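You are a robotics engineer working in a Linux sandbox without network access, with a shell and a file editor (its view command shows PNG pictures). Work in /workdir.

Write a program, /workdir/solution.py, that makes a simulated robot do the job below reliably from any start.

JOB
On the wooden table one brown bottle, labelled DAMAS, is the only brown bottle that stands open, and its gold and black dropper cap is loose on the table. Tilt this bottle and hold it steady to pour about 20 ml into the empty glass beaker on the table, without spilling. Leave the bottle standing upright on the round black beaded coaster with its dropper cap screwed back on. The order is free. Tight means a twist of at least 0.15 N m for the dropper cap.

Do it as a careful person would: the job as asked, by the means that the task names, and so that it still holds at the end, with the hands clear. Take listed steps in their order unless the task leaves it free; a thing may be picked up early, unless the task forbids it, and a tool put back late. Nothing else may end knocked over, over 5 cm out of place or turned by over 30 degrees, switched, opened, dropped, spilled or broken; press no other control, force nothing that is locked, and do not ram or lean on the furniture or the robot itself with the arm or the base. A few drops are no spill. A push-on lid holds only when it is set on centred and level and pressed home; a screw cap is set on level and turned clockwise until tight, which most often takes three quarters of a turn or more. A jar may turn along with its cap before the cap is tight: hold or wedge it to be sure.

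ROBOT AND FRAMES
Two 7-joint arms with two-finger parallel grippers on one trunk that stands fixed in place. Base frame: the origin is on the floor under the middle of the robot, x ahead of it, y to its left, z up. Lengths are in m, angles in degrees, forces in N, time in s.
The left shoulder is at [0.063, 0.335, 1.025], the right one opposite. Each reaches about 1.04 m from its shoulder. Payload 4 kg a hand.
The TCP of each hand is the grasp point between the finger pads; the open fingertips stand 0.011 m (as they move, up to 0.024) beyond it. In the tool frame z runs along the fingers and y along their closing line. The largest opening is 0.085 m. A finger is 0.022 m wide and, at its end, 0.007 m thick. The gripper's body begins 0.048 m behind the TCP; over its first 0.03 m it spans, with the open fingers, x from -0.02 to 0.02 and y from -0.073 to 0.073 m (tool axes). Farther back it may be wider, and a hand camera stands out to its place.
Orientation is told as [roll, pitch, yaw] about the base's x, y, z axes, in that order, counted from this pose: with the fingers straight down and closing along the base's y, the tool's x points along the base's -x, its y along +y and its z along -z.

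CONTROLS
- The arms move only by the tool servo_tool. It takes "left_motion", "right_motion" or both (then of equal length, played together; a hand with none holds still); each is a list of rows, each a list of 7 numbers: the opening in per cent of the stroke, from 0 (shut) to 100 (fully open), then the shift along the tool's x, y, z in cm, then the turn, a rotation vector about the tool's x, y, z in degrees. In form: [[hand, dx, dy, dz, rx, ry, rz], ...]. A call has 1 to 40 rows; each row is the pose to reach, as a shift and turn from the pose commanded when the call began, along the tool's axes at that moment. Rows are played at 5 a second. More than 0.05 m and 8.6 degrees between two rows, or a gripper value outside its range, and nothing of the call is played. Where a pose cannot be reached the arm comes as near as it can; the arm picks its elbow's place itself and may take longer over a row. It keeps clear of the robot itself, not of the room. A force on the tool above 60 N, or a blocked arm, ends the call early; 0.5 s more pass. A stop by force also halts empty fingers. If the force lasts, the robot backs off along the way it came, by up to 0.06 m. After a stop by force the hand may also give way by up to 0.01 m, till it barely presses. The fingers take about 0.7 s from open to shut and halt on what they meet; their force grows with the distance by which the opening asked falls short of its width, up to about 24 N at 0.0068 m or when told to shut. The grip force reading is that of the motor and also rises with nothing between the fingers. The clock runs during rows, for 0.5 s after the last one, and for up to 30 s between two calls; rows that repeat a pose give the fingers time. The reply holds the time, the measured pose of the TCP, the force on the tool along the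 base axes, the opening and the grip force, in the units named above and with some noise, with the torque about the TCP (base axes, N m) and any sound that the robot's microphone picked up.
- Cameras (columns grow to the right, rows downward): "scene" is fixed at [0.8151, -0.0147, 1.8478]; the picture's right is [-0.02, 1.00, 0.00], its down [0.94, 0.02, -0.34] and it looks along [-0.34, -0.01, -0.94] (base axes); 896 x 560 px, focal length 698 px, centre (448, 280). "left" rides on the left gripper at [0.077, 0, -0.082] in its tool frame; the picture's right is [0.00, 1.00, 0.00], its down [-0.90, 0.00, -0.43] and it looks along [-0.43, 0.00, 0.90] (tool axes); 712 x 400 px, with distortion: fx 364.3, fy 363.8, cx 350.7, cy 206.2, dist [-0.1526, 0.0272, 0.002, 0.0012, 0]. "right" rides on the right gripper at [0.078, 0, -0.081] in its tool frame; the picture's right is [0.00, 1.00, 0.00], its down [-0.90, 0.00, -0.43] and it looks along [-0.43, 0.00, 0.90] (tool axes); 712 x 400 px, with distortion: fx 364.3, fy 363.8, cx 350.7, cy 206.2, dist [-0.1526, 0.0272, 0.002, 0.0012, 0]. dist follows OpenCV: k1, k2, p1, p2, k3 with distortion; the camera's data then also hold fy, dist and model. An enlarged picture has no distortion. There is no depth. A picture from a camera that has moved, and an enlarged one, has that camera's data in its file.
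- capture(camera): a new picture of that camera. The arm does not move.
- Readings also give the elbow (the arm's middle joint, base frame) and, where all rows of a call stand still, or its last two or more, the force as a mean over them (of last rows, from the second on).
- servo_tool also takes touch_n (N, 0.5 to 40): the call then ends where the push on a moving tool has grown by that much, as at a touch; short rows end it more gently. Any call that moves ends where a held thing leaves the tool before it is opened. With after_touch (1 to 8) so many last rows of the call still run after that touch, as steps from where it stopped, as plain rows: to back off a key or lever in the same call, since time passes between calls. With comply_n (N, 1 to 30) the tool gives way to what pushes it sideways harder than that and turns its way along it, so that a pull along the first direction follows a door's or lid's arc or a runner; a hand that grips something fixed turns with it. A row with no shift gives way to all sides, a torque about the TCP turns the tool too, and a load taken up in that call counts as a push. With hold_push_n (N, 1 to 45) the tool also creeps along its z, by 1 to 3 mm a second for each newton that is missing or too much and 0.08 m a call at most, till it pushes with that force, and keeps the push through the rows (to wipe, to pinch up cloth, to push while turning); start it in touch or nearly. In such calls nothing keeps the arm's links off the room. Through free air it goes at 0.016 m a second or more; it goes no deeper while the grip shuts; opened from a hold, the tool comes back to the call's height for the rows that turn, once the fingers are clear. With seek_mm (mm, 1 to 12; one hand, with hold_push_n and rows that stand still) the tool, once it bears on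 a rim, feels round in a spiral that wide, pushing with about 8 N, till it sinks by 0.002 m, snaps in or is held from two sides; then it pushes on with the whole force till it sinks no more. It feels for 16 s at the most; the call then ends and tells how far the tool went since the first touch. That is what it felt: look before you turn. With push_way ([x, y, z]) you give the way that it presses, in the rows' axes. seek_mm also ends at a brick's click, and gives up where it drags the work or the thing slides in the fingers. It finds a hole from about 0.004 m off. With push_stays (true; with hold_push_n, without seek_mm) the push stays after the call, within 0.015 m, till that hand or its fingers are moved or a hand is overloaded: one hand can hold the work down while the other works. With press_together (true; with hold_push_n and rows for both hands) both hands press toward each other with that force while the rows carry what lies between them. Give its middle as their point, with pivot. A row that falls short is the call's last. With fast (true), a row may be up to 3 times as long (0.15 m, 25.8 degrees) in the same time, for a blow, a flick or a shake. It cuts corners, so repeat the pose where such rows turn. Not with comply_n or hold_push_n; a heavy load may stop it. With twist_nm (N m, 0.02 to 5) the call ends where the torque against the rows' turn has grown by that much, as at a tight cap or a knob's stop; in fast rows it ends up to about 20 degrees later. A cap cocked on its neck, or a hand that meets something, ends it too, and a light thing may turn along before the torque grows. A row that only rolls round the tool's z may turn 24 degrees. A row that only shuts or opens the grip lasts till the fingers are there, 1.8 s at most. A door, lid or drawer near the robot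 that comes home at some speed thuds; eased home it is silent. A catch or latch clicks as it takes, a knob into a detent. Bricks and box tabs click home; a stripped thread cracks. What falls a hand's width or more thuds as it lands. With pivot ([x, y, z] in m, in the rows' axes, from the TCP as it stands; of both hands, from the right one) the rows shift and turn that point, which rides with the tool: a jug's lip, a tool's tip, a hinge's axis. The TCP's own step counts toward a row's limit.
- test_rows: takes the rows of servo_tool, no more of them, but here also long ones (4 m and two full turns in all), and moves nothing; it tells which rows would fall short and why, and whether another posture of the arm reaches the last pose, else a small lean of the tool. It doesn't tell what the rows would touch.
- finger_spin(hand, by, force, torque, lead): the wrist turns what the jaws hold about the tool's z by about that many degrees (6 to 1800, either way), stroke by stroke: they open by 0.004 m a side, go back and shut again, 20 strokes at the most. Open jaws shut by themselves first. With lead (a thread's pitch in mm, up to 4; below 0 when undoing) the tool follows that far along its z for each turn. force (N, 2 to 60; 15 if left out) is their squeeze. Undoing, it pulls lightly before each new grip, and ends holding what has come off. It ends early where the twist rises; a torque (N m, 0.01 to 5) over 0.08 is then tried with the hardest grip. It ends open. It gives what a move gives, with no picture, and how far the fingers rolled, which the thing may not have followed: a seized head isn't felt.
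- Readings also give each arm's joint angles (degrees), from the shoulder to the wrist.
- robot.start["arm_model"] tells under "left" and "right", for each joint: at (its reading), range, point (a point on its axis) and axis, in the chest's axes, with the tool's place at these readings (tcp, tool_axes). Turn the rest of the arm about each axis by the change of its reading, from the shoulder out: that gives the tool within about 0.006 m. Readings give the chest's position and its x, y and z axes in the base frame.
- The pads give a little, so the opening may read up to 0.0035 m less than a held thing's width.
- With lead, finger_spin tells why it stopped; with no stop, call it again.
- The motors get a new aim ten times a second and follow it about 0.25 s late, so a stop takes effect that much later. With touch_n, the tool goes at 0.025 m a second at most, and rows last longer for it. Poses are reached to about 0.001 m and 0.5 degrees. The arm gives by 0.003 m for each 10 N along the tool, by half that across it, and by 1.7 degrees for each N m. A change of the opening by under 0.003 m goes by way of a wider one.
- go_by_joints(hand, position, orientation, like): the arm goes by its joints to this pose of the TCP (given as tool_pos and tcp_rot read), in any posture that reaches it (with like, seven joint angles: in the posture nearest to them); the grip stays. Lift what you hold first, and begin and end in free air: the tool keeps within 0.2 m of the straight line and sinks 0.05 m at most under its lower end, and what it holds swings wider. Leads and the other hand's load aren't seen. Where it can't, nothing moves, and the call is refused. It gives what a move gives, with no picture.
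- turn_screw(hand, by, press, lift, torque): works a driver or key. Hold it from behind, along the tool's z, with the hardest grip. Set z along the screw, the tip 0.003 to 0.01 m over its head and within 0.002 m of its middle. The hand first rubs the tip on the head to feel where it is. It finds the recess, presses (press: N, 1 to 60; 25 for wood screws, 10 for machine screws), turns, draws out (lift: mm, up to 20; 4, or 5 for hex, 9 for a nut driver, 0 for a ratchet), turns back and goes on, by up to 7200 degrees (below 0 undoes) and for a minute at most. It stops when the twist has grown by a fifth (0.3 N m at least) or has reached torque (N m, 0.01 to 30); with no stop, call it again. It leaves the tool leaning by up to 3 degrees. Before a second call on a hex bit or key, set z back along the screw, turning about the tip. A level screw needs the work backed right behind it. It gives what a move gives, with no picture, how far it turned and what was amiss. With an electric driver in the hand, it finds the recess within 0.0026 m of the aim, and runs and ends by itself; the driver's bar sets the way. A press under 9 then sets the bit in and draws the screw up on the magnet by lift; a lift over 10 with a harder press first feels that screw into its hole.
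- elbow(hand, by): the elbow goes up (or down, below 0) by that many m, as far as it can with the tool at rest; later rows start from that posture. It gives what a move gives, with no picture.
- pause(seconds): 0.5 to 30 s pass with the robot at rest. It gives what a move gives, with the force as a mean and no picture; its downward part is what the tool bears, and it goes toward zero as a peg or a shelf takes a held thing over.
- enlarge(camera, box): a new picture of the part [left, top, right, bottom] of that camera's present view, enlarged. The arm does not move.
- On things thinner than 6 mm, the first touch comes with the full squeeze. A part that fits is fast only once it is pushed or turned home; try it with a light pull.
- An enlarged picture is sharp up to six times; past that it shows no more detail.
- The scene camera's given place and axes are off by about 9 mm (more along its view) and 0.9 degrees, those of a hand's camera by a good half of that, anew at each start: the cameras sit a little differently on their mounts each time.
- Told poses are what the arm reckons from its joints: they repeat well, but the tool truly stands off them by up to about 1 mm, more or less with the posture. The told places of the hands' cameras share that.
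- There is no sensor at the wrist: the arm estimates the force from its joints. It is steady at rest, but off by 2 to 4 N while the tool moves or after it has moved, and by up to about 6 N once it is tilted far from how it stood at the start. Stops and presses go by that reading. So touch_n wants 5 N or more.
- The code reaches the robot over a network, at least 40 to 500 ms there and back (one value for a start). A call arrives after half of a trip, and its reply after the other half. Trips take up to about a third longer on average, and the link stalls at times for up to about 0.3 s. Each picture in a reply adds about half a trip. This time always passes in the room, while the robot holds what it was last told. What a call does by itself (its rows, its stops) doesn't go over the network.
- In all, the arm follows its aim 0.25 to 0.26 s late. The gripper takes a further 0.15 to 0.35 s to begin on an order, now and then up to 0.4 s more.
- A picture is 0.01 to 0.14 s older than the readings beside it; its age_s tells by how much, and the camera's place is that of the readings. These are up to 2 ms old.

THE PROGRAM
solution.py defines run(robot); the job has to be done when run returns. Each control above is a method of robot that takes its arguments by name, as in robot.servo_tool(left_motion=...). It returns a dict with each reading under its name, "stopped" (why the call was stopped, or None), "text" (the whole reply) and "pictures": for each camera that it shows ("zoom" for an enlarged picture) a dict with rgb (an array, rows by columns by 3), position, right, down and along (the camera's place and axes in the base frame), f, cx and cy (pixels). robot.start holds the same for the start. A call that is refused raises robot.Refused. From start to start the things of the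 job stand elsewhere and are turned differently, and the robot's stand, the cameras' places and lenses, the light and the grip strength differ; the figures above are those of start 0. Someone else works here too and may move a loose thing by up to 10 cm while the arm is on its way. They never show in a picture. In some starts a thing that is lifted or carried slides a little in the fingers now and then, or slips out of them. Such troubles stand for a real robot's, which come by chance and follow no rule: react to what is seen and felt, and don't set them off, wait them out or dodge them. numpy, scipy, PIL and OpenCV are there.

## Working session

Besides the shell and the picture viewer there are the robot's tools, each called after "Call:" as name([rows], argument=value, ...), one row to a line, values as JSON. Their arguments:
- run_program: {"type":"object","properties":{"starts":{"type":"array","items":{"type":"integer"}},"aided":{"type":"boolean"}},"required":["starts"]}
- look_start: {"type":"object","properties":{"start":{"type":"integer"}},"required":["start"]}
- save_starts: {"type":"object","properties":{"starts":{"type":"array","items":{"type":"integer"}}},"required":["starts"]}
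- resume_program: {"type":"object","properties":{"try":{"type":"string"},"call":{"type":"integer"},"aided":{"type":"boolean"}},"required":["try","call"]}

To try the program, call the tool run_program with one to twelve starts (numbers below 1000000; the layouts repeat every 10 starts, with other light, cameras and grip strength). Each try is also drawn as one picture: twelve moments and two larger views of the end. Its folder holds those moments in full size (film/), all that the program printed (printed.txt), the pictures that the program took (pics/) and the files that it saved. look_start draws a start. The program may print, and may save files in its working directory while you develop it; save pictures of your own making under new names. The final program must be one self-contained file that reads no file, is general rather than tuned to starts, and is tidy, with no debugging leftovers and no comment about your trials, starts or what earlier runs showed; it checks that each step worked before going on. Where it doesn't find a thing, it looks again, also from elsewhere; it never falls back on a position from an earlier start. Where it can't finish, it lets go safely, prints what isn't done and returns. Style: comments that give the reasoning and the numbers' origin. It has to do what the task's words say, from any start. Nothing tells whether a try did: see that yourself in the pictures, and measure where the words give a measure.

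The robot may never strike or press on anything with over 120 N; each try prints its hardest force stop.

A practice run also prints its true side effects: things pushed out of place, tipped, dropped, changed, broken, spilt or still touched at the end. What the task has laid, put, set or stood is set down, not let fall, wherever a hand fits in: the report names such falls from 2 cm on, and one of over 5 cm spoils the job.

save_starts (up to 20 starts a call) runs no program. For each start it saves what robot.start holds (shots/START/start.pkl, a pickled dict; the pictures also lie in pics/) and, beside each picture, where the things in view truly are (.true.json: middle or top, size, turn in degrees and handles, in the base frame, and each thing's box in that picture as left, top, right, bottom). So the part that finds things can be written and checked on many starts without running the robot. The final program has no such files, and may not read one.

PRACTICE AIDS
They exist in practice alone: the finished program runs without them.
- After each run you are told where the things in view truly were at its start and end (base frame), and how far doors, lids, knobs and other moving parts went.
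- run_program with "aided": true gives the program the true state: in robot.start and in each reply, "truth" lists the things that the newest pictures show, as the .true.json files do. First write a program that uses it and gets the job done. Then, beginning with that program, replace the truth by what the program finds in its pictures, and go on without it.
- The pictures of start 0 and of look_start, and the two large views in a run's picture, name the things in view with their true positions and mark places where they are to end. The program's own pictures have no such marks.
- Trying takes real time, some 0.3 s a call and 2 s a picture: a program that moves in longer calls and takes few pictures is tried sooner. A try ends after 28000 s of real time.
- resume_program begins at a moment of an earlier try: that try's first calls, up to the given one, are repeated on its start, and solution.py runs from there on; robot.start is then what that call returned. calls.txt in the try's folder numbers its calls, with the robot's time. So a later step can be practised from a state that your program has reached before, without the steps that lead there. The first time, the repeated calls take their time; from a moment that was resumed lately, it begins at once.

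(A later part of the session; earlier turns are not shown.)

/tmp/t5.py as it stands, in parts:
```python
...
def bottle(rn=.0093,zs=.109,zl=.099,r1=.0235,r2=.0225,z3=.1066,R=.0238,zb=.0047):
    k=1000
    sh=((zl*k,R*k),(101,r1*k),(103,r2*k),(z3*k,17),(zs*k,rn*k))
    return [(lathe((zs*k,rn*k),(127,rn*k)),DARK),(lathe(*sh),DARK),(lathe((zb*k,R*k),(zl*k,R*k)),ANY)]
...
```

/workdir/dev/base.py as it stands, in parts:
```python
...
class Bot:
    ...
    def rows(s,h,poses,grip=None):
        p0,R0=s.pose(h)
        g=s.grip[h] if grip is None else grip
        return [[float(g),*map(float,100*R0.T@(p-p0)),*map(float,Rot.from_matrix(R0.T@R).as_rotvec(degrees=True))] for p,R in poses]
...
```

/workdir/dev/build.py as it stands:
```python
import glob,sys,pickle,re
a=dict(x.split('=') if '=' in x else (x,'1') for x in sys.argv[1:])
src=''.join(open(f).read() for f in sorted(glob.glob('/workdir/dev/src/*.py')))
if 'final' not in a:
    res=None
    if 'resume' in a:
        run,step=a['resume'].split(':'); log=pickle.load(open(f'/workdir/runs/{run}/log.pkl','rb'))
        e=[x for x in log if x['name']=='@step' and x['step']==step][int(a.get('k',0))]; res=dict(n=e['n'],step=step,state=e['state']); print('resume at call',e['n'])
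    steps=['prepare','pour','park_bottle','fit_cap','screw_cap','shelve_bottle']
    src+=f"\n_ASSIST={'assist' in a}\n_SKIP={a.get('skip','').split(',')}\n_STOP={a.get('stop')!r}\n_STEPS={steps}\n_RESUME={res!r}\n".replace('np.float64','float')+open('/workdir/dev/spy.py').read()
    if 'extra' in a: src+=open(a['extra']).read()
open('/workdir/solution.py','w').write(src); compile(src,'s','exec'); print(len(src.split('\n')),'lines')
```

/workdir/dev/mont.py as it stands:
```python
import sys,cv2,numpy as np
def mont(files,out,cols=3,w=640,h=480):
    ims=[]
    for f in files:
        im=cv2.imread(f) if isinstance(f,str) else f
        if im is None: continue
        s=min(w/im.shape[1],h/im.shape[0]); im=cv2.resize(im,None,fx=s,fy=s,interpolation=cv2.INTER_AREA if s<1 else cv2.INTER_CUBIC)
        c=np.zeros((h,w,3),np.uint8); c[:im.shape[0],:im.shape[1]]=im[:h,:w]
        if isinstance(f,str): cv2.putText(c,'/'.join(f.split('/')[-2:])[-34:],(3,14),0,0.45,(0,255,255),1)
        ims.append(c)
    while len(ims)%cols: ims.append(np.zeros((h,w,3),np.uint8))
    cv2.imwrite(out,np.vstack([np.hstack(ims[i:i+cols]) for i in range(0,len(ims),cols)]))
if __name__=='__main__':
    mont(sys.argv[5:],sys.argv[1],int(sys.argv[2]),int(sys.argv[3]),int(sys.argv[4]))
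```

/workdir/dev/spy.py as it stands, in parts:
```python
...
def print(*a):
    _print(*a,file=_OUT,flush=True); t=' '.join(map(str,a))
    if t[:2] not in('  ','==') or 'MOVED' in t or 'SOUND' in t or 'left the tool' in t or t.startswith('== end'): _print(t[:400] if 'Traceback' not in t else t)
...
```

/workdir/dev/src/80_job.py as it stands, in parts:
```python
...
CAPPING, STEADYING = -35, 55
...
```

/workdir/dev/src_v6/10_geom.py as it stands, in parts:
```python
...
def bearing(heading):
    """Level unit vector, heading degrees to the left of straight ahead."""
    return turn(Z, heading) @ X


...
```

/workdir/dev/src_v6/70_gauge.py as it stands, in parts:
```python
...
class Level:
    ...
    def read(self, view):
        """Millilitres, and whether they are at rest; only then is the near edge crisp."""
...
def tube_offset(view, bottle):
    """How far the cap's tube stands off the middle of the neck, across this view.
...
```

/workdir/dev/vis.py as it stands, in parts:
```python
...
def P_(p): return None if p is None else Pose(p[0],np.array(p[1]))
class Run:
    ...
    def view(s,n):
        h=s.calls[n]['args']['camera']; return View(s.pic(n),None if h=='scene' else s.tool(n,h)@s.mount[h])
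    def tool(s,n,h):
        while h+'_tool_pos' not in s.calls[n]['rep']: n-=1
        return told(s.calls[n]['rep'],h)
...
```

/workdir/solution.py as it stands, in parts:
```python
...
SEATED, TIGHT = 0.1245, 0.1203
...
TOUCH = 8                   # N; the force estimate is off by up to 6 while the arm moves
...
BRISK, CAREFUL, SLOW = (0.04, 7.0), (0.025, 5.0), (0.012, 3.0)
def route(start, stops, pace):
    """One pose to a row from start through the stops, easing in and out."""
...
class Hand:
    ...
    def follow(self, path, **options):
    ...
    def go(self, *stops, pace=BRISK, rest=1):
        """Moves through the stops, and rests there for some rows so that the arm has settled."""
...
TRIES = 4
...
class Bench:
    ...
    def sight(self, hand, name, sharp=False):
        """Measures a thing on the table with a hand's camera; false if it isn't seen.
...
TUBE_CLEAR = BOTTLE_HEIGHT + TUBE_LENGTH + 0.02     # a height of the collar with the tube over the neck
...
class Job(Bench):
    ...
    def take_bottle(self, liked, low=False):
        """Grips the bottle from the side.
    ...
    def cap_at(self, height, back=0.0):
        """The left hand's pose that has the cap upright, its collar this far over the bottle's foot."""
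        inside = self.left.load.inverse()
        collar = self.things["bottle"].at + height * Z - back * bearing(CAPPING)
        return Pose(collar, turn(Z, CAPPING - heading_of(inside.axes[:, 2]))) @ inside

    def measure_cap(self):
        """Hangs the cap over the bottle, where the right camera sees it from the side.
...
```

View /tmp/w/a.png

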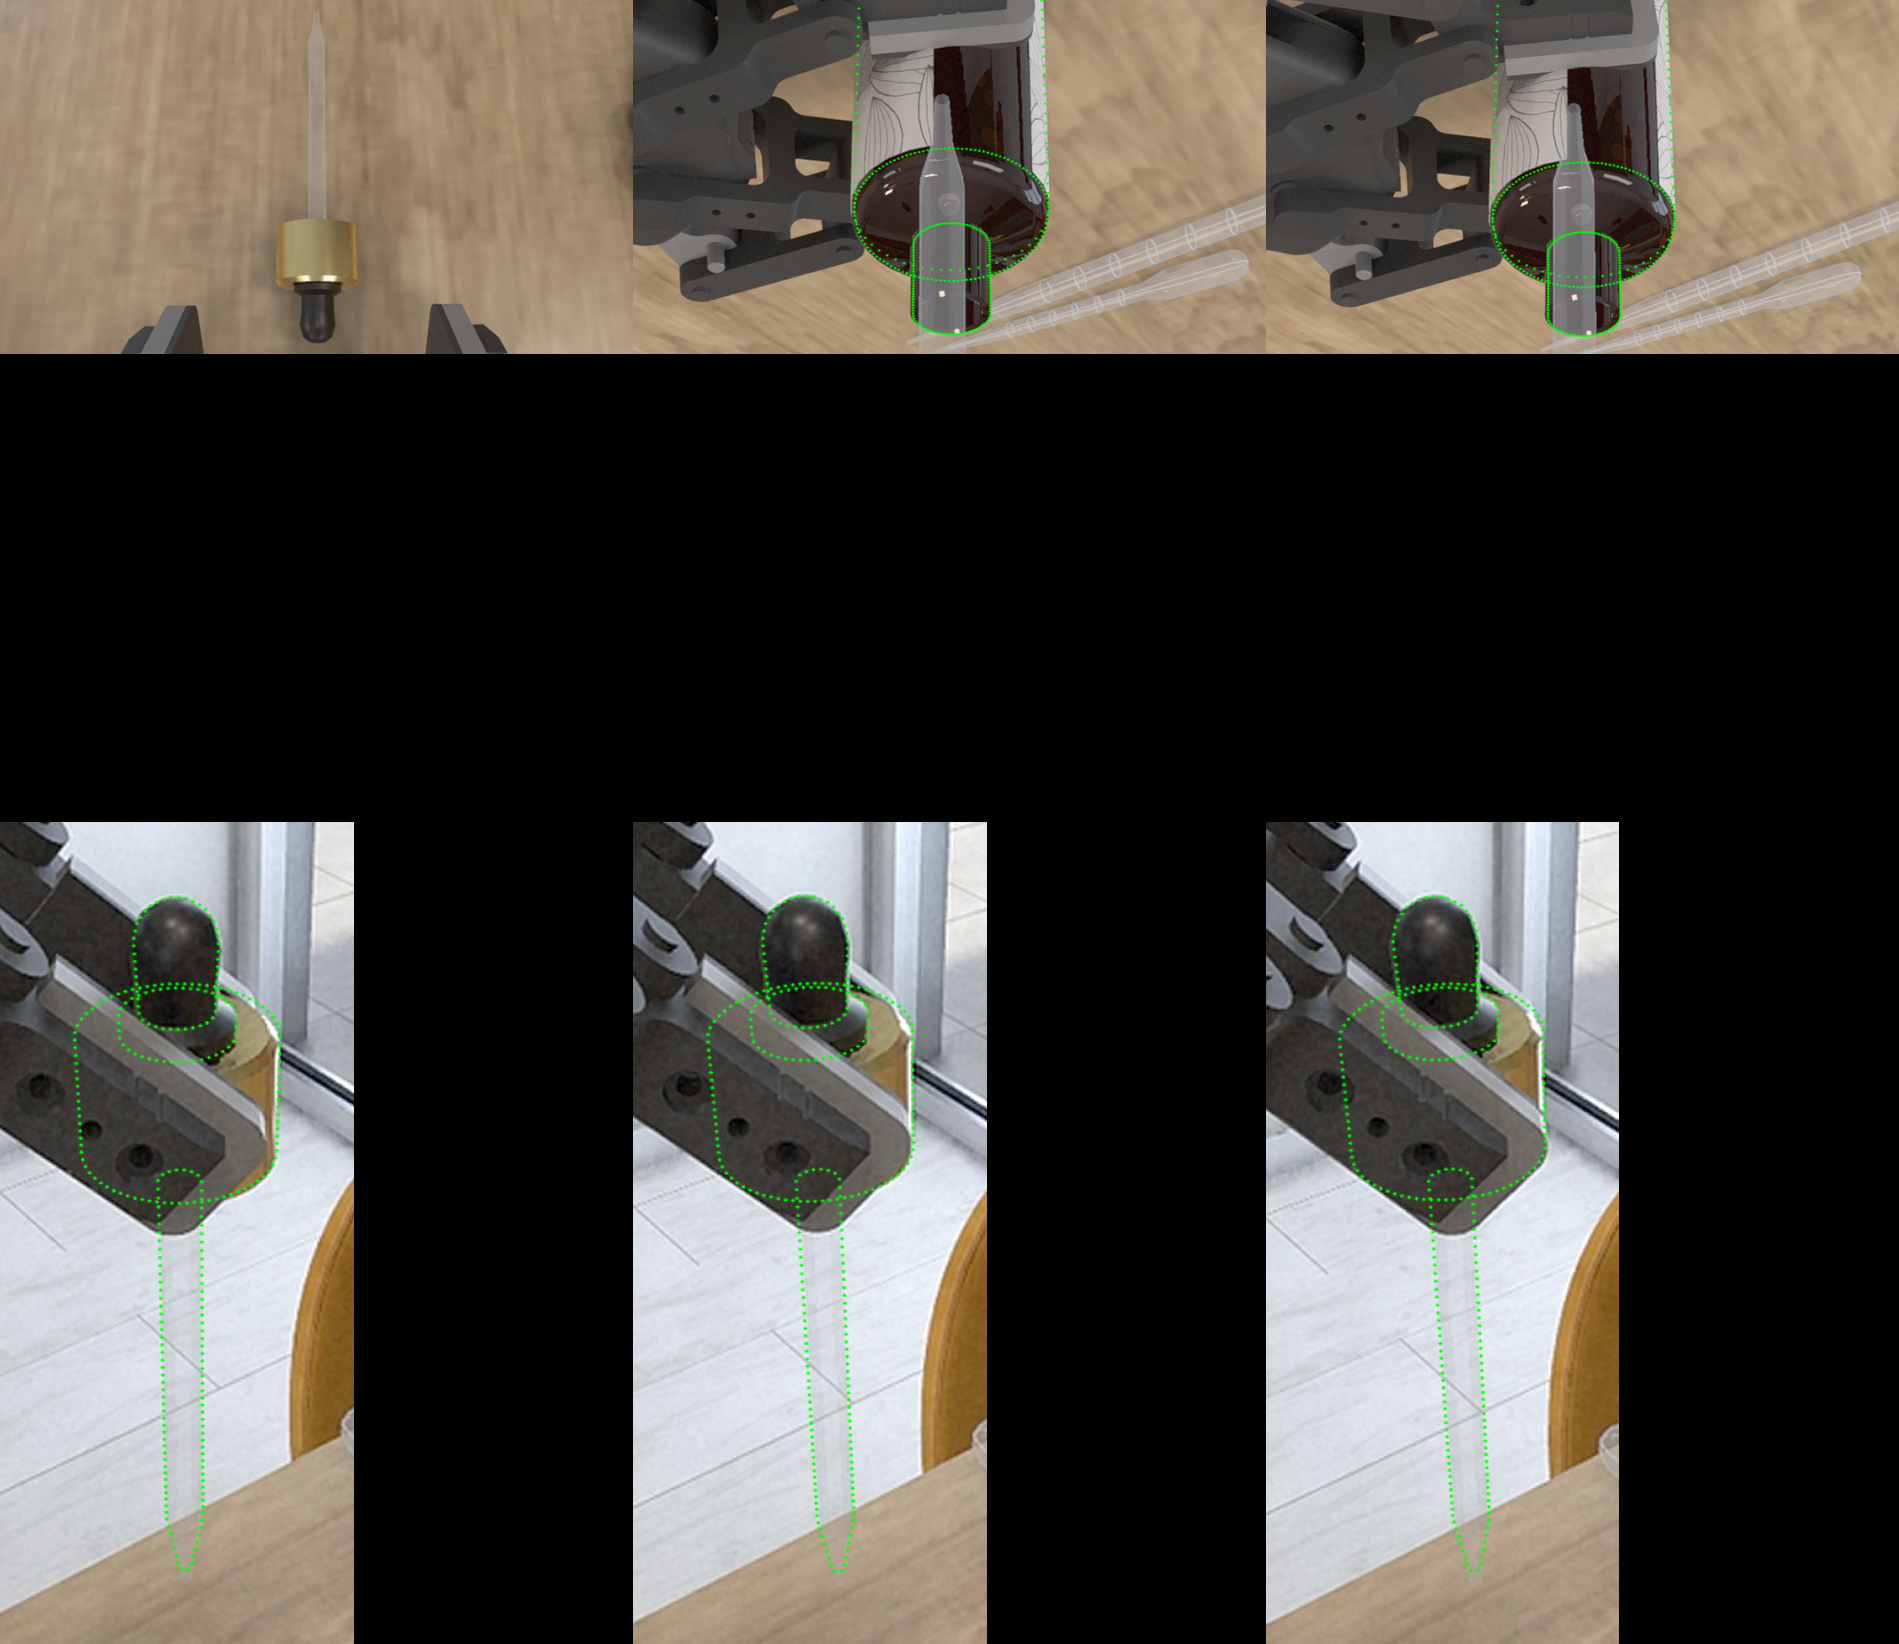

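```bash
cd /workdir && cat dev/spy.py | head -90; python3 - <<'E'
exec(open('/workdir/dev/vis.py').read())
r=Run('020_start90')
print([ (e['name'],e.get('n'),e.get('step')) for e in r.events][-60:])
e=[e for e in r.events if e['name'].startswith('@')][-25]; print({k:(v if k not in('state','after') else '...') for k,v in e.items()})
E
```

```text
# ---- development shim
import pickle, time, traceback, base64, os
np.set_printoptions(precision=4, suppress=True, linewidth=200)
_NAMES={'capped bottle':'dropper bottle','bottle':'dropper bottle','beaker':'glass beaker','coaster':'beaded black coaster','cap':'dropper cap'}
_MID={'capped bottle':0.0635,'bottle':0.0635,'beaker':0.0365,'coaster':0.0105,'cap':-0.0368}
_OUT=open('spy.txt','w'); _print=print
def print(*a):
    _print(*a,file=_OUT,flush=True); t=' '.join(map(str,a))
    if t[:2] not in('  ','==') or 'MOVED' in t or 'SOUND' in t or 'left the tool' in t or t.startswith('== end'): _print(t[:400] if 'Traceback' not in t else t)
class Spy:
    def __init__(s,robot,n=0):
        s.r=robot; s.start=robot.start; s.Refused=robot.Refused; s.n=n; s.truth={}; s.t0=time.time(); s.log=[]; s.t=0; s.keep('start',{},robot.start)
    def keep(s,name,args,rep):
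        for t in rep.get('truth') or []: s.truth[t['name']]=t
        s.t=rep.get('time_s',s.t)
        r={k:v for k,v in rep.items() if k not in('pictures','text')}
        r['pictures']={c:{k:v for k,v in p.items() if k!='rgb'} for c,p in (rep.get('pictures') or {}).items()}
        if 'sound' in rep.get('text',''): print('   SOUND',[l for l in rep['text'].split('\n') if 'sound' in l])
        if rep.get('stopped'): print('   stop',s.n,rep['stopped'][:60 if 'as much as was asked' in rep['stopped'] else 300],rep.get('fingers rolled',''))
        s.log.append(dict(n=s.n,name=name,args=args,rep=r,wall=time.time()-s.t0))
    def save(s): pickle.dump(s.log,open('log.pkl','wb'))
    def __getattr__(s,name):
        def f(**k):
            rep=getattr(s.r,name)(**k); s.n+=1; s.keep(name,k,rep); return rep
        return f
    def err(s,name,pose):
        t=s.truth.get(_NAMES[name])
        return None if t is None else np.round(1000*(pose.carry(_MID[name]*Z)-t['centre']),1)
    def true(s,name):
        t=s.truth[_NAMES[name]]; c=np.array(t['centre'],float)
        if name=='cap': return Pose(c-0.0368*bearing(t['yaw']+90),turn(Z,t['yaw']+270)@turn(Y,90))
        return Pose([c[0],c[1],t['foot_top_z'][0]])
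def _state(job):
    P=lambda p: None if p is None else (p.at.tolist(),p.axes.tolist())
    return dict(table=float(job.table),scene_error=None if job.scene_error is None else job.scene_error.tolist(),things={k:P(v) for k,v in job.things.items()},
      hands={h.name:dict(opening=h.opening,mount=P(h.mount),holds=h.holds,load=P(h.load),first_load=P(h.first_load),grip_width=h.grip_width) for h in(job.left,job.right)},
      extra={k:v for k,v in job.__dict__.items() if isinstance(v,(bool,int,float,str))})
def _restore(job,d):
    P=lambda p: None if p is None else Pose(p[0],np.array(p[1]))
    job.__dict__.update(d['extra']); job.table=d['table']; job.scene_error=None if d['scene_error'] is None else np.array(d['scene_error']); job.things={k:P(v) for k,v in d['things'].items()}
    for h in(job.left,job.right):
        e=d['hands'][h.name]; h.opening=e['opening']; h.mount=P(e['mount']); h.holds=e['holds']; h.load=P(e['load']); h.first_load=P(e['first_load']); h.grip_width=e['grip_width']
_plain_run=run
def run(robot):
    spy=Spy(robot,_RESUME['n'] if _RESUME else 0); sup=[]; marks=[]
    f0=fit
    def fit1(*a,**k):
        r=f0(*a,**k); sup.append(r[1].round(2).tolist()); return r
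    globals()['fit']=fit1
    def watch(meth):
        m0=getattr(Bench,meth)
        def g(self,*a,**k):
            sup.clear(); st=_state(self); n0=spy.n; c0=time.process_time(); ok=m0(self,*a,**k)
            hand,a=(a[0],a[1:]) if meth=='sight' else (self.right,a)
            name=a[0] if meth=='sight' else hand.holds
            pose=self.things[name] if meth=='sight' else hand.pose@hand.load
            e=spy.err(name,pose)
            spy.log.append(dict(name='@'+meth,n=n0+1,hand=hand.name,thing=name,before=st,after=_state(self),ok=ok,err=e,truth=spy.truth.get(_NAMES[name])))
            if not(meth=='check_load' and ok and e is not None and np.abs(e).max()<3 and 68<getattr(self,'tilt',0) and (spy.truth.get(_NAMES[name]) or {}).get("tilt",0)>69): print(f'  [{n0+1} {spy.t:.0f}s] {meth} {hand.name} {name} {ok} err {e} sup {sup} at {pose.at}',f'lean {angle_between(pose.axes[:,2],Z):.1f}/{(spy.truth.get(_NAMES[name]) or {}).get("tilt")}' if meth!='sight' else '',f'cpu {time.process_time()-c0:.2f}')
            if _ASSIST and meth=='sight' and e is not None and (not ok or np.abs(e).max()>5):
                print('   ASSISTED'); self.things[name]=spy.true(name); ok=True
                if self.scene_error is None: self.scene_error=np.zeros(3)
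            return ok
        setattr(Bench,meth,g)
    watch('sight'); watch('check_load')
    sb=Job.sight_beaker
    def sb1(self):
        try: sb(self)
        except Moved: print(f'  [{spy.n} {spy.t:.0f}s] beaker MOVED',spy.err('beaker',self.things['beaker'])); raise
        print(f'  [{spy.n} {spy.t:.0f}s] beaker',spy.err('beaker',self.things['beaker']),self.level.foot)
        spy.log.append(dict(name='@beaker',n=spy.n,foot=self.level.foot,truth=spy.truth.get(_NAMES['beaker'])))
    Job.sight_beaker=sb1
    ml0=Level.read; mls=[]
    def ml1(L,v):
        r=ml0(L,v); near,far=L.edges(v)-L.background; b=np.where(far>0.025,near+1.5*far,0).argmax()
        mls.append(f'{r[0]:.1f}{"c" if r[1] else ""}({L.floor_tint(v)-L.dry_tint:.2f} {near[b]:.2f} {far[b]:.2f})'); return r
    Level.read=ml1
    rl=Job.read_level
    def rl1(self):
        mls.clear()
        try: r=rl(self)
        except Moved: print(f'  [{spy.n} {spy.t:.0f}s] level MOVED',mls,spy.err('beaker',self.things['beaker'])); raise
        print(f'  [{spy.n} {spy.t:.0f}s] tilt {angle_between((self.right.pose@self.right.load).axes[:,2],Z):.2f} level {r:.1f}',' '.join(mls)); return r
    Job.read_level=rl1
    for fn in('tube_offset','collar_height'):
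        def mk2(fn,f0):
            def g(*a):
                r=f0(*a); t=spy.truth.get('dropper cap'); b=spy.truth.get('dropper bottle')
                print(f'  [{spy.n} {spy.t:.0f}s] {fn}',np.round(r*1000,1),t and b and np.round(1000*(np.array(t['centre'])-b['centre']))); return r
            return g
[('@check_load', 23, None), ('@check_load', 25, None), ('@check_load', 27, None), ('@check_load', 29, None), ('@check_load', 31, None), ('@check_load', 33, None), ('@check_load', 35, None), ('@beaker', 40, None), ('@check_load', 41, None), ('@check_load', 43, None), ('@check_load', 46, None), ('@check_load', 49, None), ('@check_load', 52, None), ('@check_load', 55, None), ('@check_load', 58, None), ('@check_load', 61, None), ('@check_load', 64, None), ('@check_load', 67, None), ('@check_load', 70, None), ('@check_load', 77, None), ('@check_load', 82, None), ('@check_load', 87, None), ('@check_load', 90, None), ('@step', 97, 'park_bottle'), ('@check_load', 98, None), ('@check_load', 104, None), ('@check_load', 106, None), ('@check_load', 108, None), ('@check_load', 110, None), ('@check_load', 112, None), ('@check_load', 114, None), ('@check_load', 116, None), ('@check_load', 118, None), ('@check_load', 120, None), ('@check_load', 122, None), ('@check_load', 124, None), ('@check_load', 126, None), ('@check_load', 128, None), ('@sight', 134, None), ('@step', 136, 'fit_cap'), ('@sight', 139, None), ('@sight', 141, None), ('@sight', 158, None), ('@sight', 160, None), ('@check_load', 163, None), ('@sight', 164, None), ('@step', 175, 'screw_cap'), ('@step', 181, 'shelve_bottle'), ('@check_load', 187, None), ('@check_load', 189, None), ('@check_load', 191, None), ('@check_load', 193, None), ('@check_load', 195, None), ('@check_load', 197, None), ('@check_load', 199, None), ('@check_load',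 201, None), ('@sight', 203, None), ('@check_load', 205, None), ('@sight', 211, None), ('@sight', 213, None)]
{'name': '@check_load', 'n': 124, 'hand': 'right', 'thing': 'bottle', 'before': {'table': 0.9403349850399637, 'scene_error': [0.007583748840370719, -0.000863365010943494, 0.0], 'things': {'bottle': ([0.7700041486097554, 0.05007191705066887, 0.9403349850399637], [[1.0, 0.0, 0.0], [0.0, 1.0, 0.0], [0.0, 0.0, 1.0]]), 'beaker': ([0.6782002817937469, -0.15882549942503832, 0.9403349850399637], [[1.0, 0.0, 0.0], [0.0, 1.0, 0.0], [0.0, 0.0, 1.0]]), 'coaster': ([0.5980000000000001, -0.028000000000000025, 0.9403349850399637], [[1.0, 0.0, 0.0], [0.0, 1.0, 0.0], [0.0, 0.0, 1.0]]), 'cap': ([0.6398318799117477, 0.10942897892462311, 0.9548349850399637], [[-2.2204387104414507e-16, 0.0025710310088625323, -0.9999966948943142], [-5.708835646128849e-19, -0.9999966948943139, -0.002571031008862529], [-0.9999999999999999, 0.0, 2.2204460492503128e-16]])}, 'hands': {'left': {'opening': 100.0, 'mount': ([0.07498109801761832, -0.0012308658088449331, -0.07278552384024484], [[-0.00567086271617826, -0.9004166546918855, -0.43505116736827465], [0.9999789627720084, -0.0065832485857266814, 0.0006118590852127596], [-0.003345942239942773, -0.4350376521538484, 0.9004344492521161]]), 'holds': None, 'load': None, 'first_load': None, 'grip_width': 0.0}, 'right': {'opening': 0.0, 'mount': ([0.07844141622027995, 0.0010402740445327463, -0.08364513675392504], [[0.005327451778209254, -0.9003869745389703, -0.4350767852928221], [0.9999855192572211, 0.00440382841113316, 0.0032179055168500737], [-0.0009162605610682186, -0.43508753415362783, 0.9003970712876331]]), 'holds': 'bottle', 'load': ([-0.06528554484934967, 0.0, 0.017785690363055162], [[0.24326957087808984, 0.08328979049274807, 0.9663760793213294], [0.3429934931921408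, -0.939322343813243, -0.00538498292002601], [0.9072901297339475, 0.3327707096678886, -0.25707639968399837]]), 'first_load': ([-0.06528554484934967, 0.0, 0.017785690363055162], [[0.24326957087808984, 0.08328979049274807, 0.9663760793213294], [0.3429934931921408, -0.939322343813243, -0.00538498292002601], [0.9072901297339475, 0.3327707096678886, -0.25707639968399837]]), 'grip_width': 0.0443}}, 'extra': {'table': np.float64(0.9403349850399637), 'bottle': 'bottle', 'grip_heading': np.float64(20.141739737522165), 'tilt': 88.83325260490422, 'poured': 21.713560589849976, 'cap_on_neck': False}}, 'after': '...', 'ok': True, 'err': array([-0.2,  0.1, -0.1]), 'truth': {'name': 'dropper bottle', 'centre': [0.612, 0.175, 1.054], 'size': [0.048, 0.048, 0.127], 'yaw': -64.0, 'tilt': 0, 'foot_top_z': [0.99, 1.117]}}
```

```bash
cd /workdir && python3 - <<'E'
import cv2,numpy as np
a=cv2.imread('runs/030_start205635/pics/209_right.png');b=cv2.imread('runs/030_start205635/pics/210_left.png')
cv2.imwrite('/tmp/w/b.png',np.hstack([a,b]))
E
```

```text
(no output)
```

View /tmp/w/b.png

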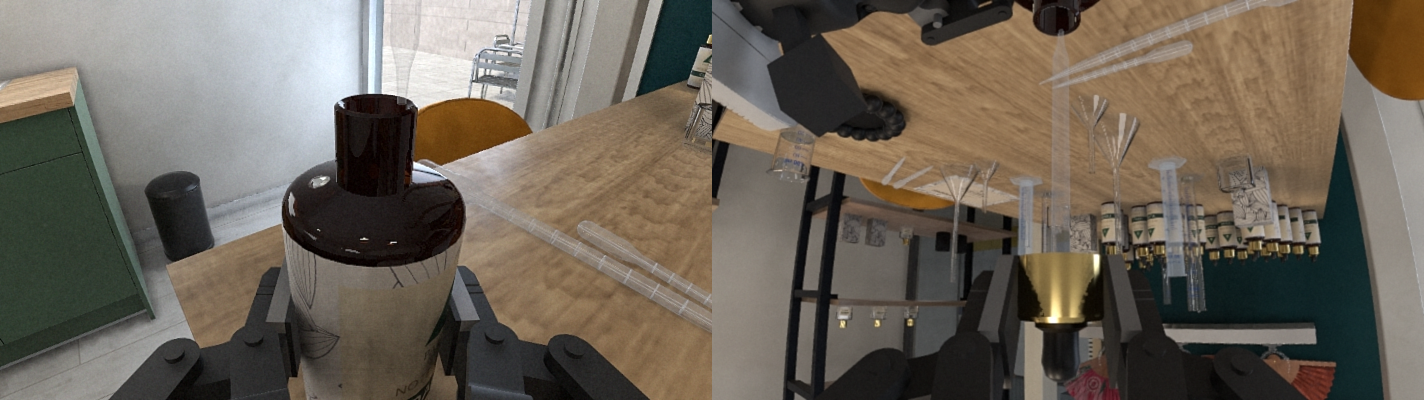

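```bash
cd /workdir && cat > dev/t206.py <<'E'
exec(open('/workdir/dev/vis.py').read())
import re
c=bearing(CAPPING); s=bearing(STEADYING); rows=[]
for d in sorted(glob.glob('runs/01[6-9]_*')+glob.glob('runs/020_*')):
    n=os.path.basename(d)
    try: r=Run(n)
    except Exception as e: continue
    ev=[e for e in r.events if e['name']=='@sight' and e['hand']=='left' and e['thing']=='bottle' and e['before']['hands']['left']['holds']=='cap']
    if not ev: continue
    e=ev[-1]; L=np.array(e['after']['things']['bottle'][0]); T=r.tool(e['n'],'right'); G=(T@P_(e['after']['hands']['right']['load'])).at
    t=np.array(e['truth']['centre'])
    txt=open(d+'/spy.txt').read(); m=[(int(a),np.array(b.split(),float)) for a,b in re.findall(r'\[(\d+) \d+s\] tube_offset \[([^\]]*)\]',txt) if int(a)>e['n']]
    if len(m)<2: continue
    off=m[0][1]+m[1][1]
    rows.append([1000*(L-t)@c,1000*(G-t)@c,off@c,off@c-1000*(L-G)@c,1000*(L-t)@s,1000*(G-t)@s,off@s,1000*(r.table-0.94)]); print(n,np.round(rows[-1],1))
R=np.array(rows); print('left-err grip-err offset offset-if-grip | across: left grip offset | table'); print(R.mean(0),R.std(0),np.abs(R).max(0),sep='\n')
E
python3 dev/t206.py
```

```text
016_start44 [-0.2  0.1 -0.4  0.  -0.5  0.1 -0.4  0.6]
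016_start45 [3.1 0.3 3.3 0.5 0.1 0.2 0.2 0.1]
016_start46 [ 1.4  0.7  0.8  0.1 -0.9 -0.6 -0.4 -0. ]
016_start47 [ 0.8 -0.   1.5  0.7 -0.2 -1.6 -0.3  0. ]
016_start48 [-0.4 -0.3  0.   0.2 -0.4 -1.5 -0.4  1. ]
016_start49 [ 2.2  0.2  2.6  0.6  0.1  1.3  0.6 -0.5]
016_start50 [ 2.4  2.  -0.6 -0.9  0.6 -0.7  0.7 -1. ]
016_start51 [-0.6 -0.5  1.2  1.4  0.2  0.  -0.6  0.2]
016_start52 [ 0.3  0.9  0.2  0.8  0.4 -0.8  0.2  0.6]
016_start53 [ 0.4 -0.4  1.5  0.6  0.2 -1.6 -0.3  0.8]
016_start54 [2.3 0.1 2.7 0.5 0.3 0.2 0.4 0.1]
016_start55 [ 0.4 -0.4  1.   0.2  0.2  1.5 -0.8  0.4]
017_start60 [ 0.1  0.8 -0.5  0.2 -0.5 -1.8 -0.3  1.3]
017_start61 [ 0.   0.2 -0.1  0.   0.2 -1.3  0.3 -0. ]
017_start62 [ 2.1  1.1  0.6 -0.4 -0.  -0.1 -0.3 -0.5]
017_start63 [ 2.3  0.   3.3  1.   0.3 -0.  -0.   0.4]
017_start64 [ 0.7 -0.6  1.2 -0.1 -0.3  0.2  0.   0. ]
017_start65 [ 3.6 -0.3  3.5 -0.4 -0.9 -1.5  0.2 -1.4]
017_start67 [ 0.7 -0.   0.8 -0.   0.5 -1.  -0.2  1.3]
017_start68 [ 2.   1.9  0.3  0.2  0.1  0.6 -0.8 -1.4]
018_start60 [-0.1  0.8 -0.6  0.3 -0.1 -0.1  0.1  1. ]
018_start65 [ 4.1 -0.   3.3 -0.8 -0.2 -0.9 -0.5 -1.5]
018_start69 [ 0.1 -0.5  1.3  0.6 -0.5 -0.5 -0.2  0.7]
018_start70 [ 1.6  0.   2.5  0.9 -0.4  0.7 -0.6  0.4]
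018_start71 [ 1.7 -1.2  3.4  0.5  0.3  0.9  1.   0.3]
018_start72 [ 1.9 -0.3  1.9 -0.4 -0.2  0.  -0.3  0.2]
018_start73 [ 1.  -0.6 -1.5 -3.1 -1.3 -0.5 -0.2  0.5]
018_start74 [ 0.4  0.4 -0.3 -0.3  0.2  0.4  0.2  0.4]
018_start75 [ 0.3 -0.7  1.   0.   0.6 -0.2  0.8  0.9]
018_start77 [ 1.4  0.6  0.8  0.   0.7 -1.5  0.1 -0. ]
018_start78 [-0.8  0.4 -1.5 -0.3  1.2 -0.7 -0.2  0.6]
018_start79 [-0.4  0.8 -1.   0.1  0.8  0.5  0.3  1.2]
019_start83 [-0.6 -2.4  0.9 -1.   0.8 -1.   1.   0.2]
019_start84 [0.3 0.4 0.3 0.4 0.4 0.7 0.2 0.1]
019_start85 [ 0.2  0.1 -0.5 -0.6  0.7 -0.8 -0.1  0.2]
019_start86 [ 0.4 -0.4 -0.2 -1.  -0.6 -0.7  0.2  0.3]
019_start87 [-0.  -0.5  1.4  0.9  0.2  0.2  0.3  0.3]
019_start88 [-0.9 -0.3 -1.9 -1.3  1.1 -1.   0.3  1.6]
019_start89 [ 2.2  1.1  1.5  0.4 -0.8 -0.7  0.3 -0. ]
020_start36 [ 1.7  0.9  1.   0.2 -0.6 -0.  -0.6  0.2]
020_start60 [ 0.6  1.1 -0.1  0.4  0.2 -0.2  0.2  0.8]
020_start65 [ 3.6  0.3  1.8 -1.6 -0.6 -0.9 -0.2 -1.4]
020_start88 [ 0.3  0.4  0.7  0.8  1.2 -0.1  0.4  1.1]
020_start90 [ 0.4 -1.   1.4 -0.   0.2  0.2  0.3  0.3]
020_start91 [ 0.9  1.3 -0.6 -0.3  0.8 -0.  -0.   0.3]
020_start92 [ 0.4  0.5  0.1  0.2 -0.8 -0.1  0.3  0.2]
020_start93 [-0.7  1.  -1.3  0.4 -0.1 -0.3 -0.3  0.8]
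020_start94 [ 1.4  1.5 -0.2 -0.  -0.4 -0.9  0.2  0.1]
020_start95 [ 3.  -0.5  3.2 -0.3  0.5  1.6  0.1 -0.6]
020_start97 [-0.6 -1.2  0.8  0.2  0.4 -0.4  0.6  0.4]
020_start99 [ 1.7 -0.7  2.4 -0.   0.3  1.5 -0.9 -0.7]
left-err grip-err offset offset-if-grip | across: left grip offset | table
[ 0.9664  0.1333  0.8412  0.0082  0.0703 -0.2583  0.0122  0.215 ]
[1.2283 0.8161 1.3867 0.7382 0.5688 0.8248 0.4385 0.6905]
[4.0636 2.4457 3.4899 3.1372 1.2848 1.7596 1.0491 1.5629]
```

```bash
cd /workdir && cat > dev/t207.py <<'E'
exec(open('/workdir/dev/vis.py').read())
import re
c=bearing(CAPPING); s=bearing(STEADYING); rows=[]
for d in sorted(glob.glob('runs/01[6-9]_*')+glob.glob('runs/020_*')):
    n=os.path.basename(d)
    try: r=Run(n)
    except Exception as e: continue
    ev=[e for e in r.events if e['name']=='@sight' and e['hand']=='left' and e['thing']=='bottle' and e['before']['hands']['left']['holds']=='cap']
    if not ev: continue
    e=ev[-1]; L=P_(e['after']['things']['bottle']); T=r.tool(e['n'],'right'); G=(T@P_(e['after']['hands']['right']['load'])).at
    txt=open(d+'/spy.txt').read(); m=[(int(a),np.array(b.split(),float)) for a,b in re.findall(r'\[(\d+) \d+s\] tube_offset \[([^\]]*)\]',txt) if int(a)>e['n']]
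    if len(m)<2: continue
    v=r.view(m[1][0]); assert r.calls[m[1][0]]['args']['camera']=='left'
    rows.append([1000*tube_offset(v,p)@s for p in (L,L+(G-L.at)@c*c,L+-0.005*c,L+-0.007*c,L+0.004*c)])
R=np.array(rows); print(len(R),R.mean(0),R.std(0),np.abs(R-R[:,:1]).max(0),sep='\n'); print(np.round(R[np.abs(R-R[:,:1]).max(1)>0.45],1))
E
python3 dev/t207.py
```

```text
51
[ 0.0294  0.0254  0.0254 -0.1824 -0.004 ]
[0.4442 0.4448 0.4484 1.037  0.5595]
[0.     0.1    0.1    4.2999 0.9987]
[[ 0.3  0.3  0.3 -4.  -0.5]
 [-0.5 -0.5 -0.5 -0.6 -1.3]
 [ 0.9  0.9  0.9  0.9  1.9]
 [-0.6 -0.6 -0.6 -4.  -0.6]
 [-0.2 -0.3 -0.3 -0.3 -1.1]
 [-1.  -1.  -1.  -4.  -1. ]]
```

```bash
cd /workdir && python3 - <<'E'
import sys; sys.path.insert(0,'dev')
import glob
f=glob.glob('dev/src/80_job*')[0]; s=open(f).read()
def rep(a,b):
    global s
    assert s.count(a)==1,a
    s=s.replace(a,b)
rep('''    def centre_cap(self):
        """The collar finds the thread only within 2 mm; each camera is that sure only across its view."""
        left, right = self.left, self.right
        for _ in range(TRIES):
            offset = (tube_offset(right.view(), right.pose @ right.load)
                      + tube_offset(left.view(), self.things["bottle"]))
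''','''    def steady_bottle(self):
        """Holds the bottle for the cap; returns its pose as the left camera sees it.

        Along its view that camera may be 5 mm off, but that is the way the fingers centre the bottle.
        """
        left, right, ahead = self.left, self.right, bearing(CAPPING)
        # From farther back the left camera has the bottle in view.
        left.go(self.cap_at(TUBE_CLEAR, 0.09), pace=CAREFUL)
        self.take_bottle(STEADYING, low=True)
        self.sight(left, "bottle", sharp=True)
        seen = self.things["bottle"]
        self.things["bottle"] = seen + ((right.pose @ right.load).at - seen.at) @ ahead * ahead
        return seen

    def centre_cap(self, seen):
        """The collar finds the thread only within 2 mm; each camera is that sure only across its view."""
        left, right = self.left, self.right
        for _ in range(TRIES):
            offset = tube_offset(right.view(), right.pose @ right.load) + tube_offset(left.view(), seen)
''')
rep('''        for _ in range(TRIES):
            self.measure_cap()
            # From farther back the left camera has the bottle in view.
            left.go(self.cap_at(TUBE_CLEAR, 0.09), pace=CAREFUL)
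            self.take_bottle(STEADYING, low=True)
            self.sight(left, "bottle", sharp=True)
            left.go(self.cap_at(TUBE_CLEAR), self.cap_at(TUBE_CLEAR - 0.01), pace=CAREFUL)
            # 28 mm short of its seat the collar still leaves the mouth in view.
            if not left.follow(route(left.pose, [self.cap_at(SEATED + 0.028)], (0.005, 3)), touch_n=TOUCH):
                self.centre_cap()
''','''        # Where measuring anew doesn't help, the aim is varied by the tube's play in the mouth.
        for back in (0.0, 0.0, 0.003, -0.003):
            self.measure_cap()
            seen = self.steady_bottle()
            left.go(self.cap_at(TUBE_CLEAR, back), self.cap_at(TUBE_CLEAR - 0.01, back), pace=CAREFUL)
            # 28 mm short of its seat the collar still leaves the mouth in view.
            sinking = route(left.pose, [self.cap_at(SEATED + 0.028, back)], (0.005, 3))
            if not left.follow(sinking, touch_n=TOUCH):
                self.centre_cap(seen)
''')
open(f,'w').write(s)
E
python3 dev/build.py final && awk 'length>112' solution.py; python3 -m pyflakes solution.py 2>&1 | head; sed -n 90,140p dev/spy.py; timeout 500 python3 dev/mock2.py base 2>&1 | tail -15
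```

```text
1481 lines
python3.13: No module named pyflakes
            return g
        globals()[fn]=mk2(fn,globals()[fn])
    hc0=hanging_cap
    def hc1(v,g):
        r=hc0(v,g); print(f'  [{spy.n} {spy.t:.0f}s] hanging_cap',r and (spy.err('cap',r),round(angle_between(r.axes[:,2],Z),1)),(spy.truth.get('dropper cap') or {}).get('tilt')); return r
    globals()['hanging_cap']=hc1
    n0=Bench.note
    def note(self,plan,names,*a):
        r=n0(self,plan,names,*a); print(f'  [{spy.n} {spy.t:.0f}s] note',{n:spy.err(n,self.things[n]) if n not in r else 'missing' for n in names}); return r
    Bench.note=note
    live=[not _RESUME]
    for nm in _STEPS:
        def mk(nm,m0):
            def g(self,*a,**k):
                if not live[0]:
                    if nm!=_RESUME['step']: return
                    live[0]=True; _restore(self,_RESUME['state'])
                print(f'== {nm} after call {spy.n}, t={spy.t:.0f}, wall={time.time()-spy.t0:.0f}'); spy.log.append(dict(name='@step',step=nm,n=spy.n,state=_state(self))); spy.save()
                if nm==_STOP: raise SystemExit
                if nm in _SKIP: return
                return m0(self,*a,**k)
            return g
        setattr(Job,nm,mk(nm,getattr(Job,nm)))
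    try: _plain_run(spy)
    except Exception: print(traceback.format_exc())
    except SystemExit: pass
    print(f'== end after call {spy.n}, t={spy.t:.0f}, wall={time.time()-spy.t0:.0f}, began {time.strftime("%H:%M:%S",time.gmtime(spy.t0))}'); spy.save()
0 None {} 305 gap (0.045, 'shelve_bottle')    
1 None {} 313 gap (0.045, 'shelve_bottle')    
2 None {} 299 gap (0.042, 'shelve_bottle')    
3 None {} 304 gap (0.045, 'shelve_bottle')    
4 None {} 306 gap (0.037, 'shelve_bottle')    
5 None {} 330 gap (0.045, 'shelve_bottle')    
6 None {} 306 gap (0.042, 'shelve_bottle')    
7 None {} 307 gap (0.042, 'shelve_bottle')    
8 None {} 313 gap (0.042, 'shelve_bottle')    
9 None {} 311 gap (0.042, 'shelve_bottle')    
```

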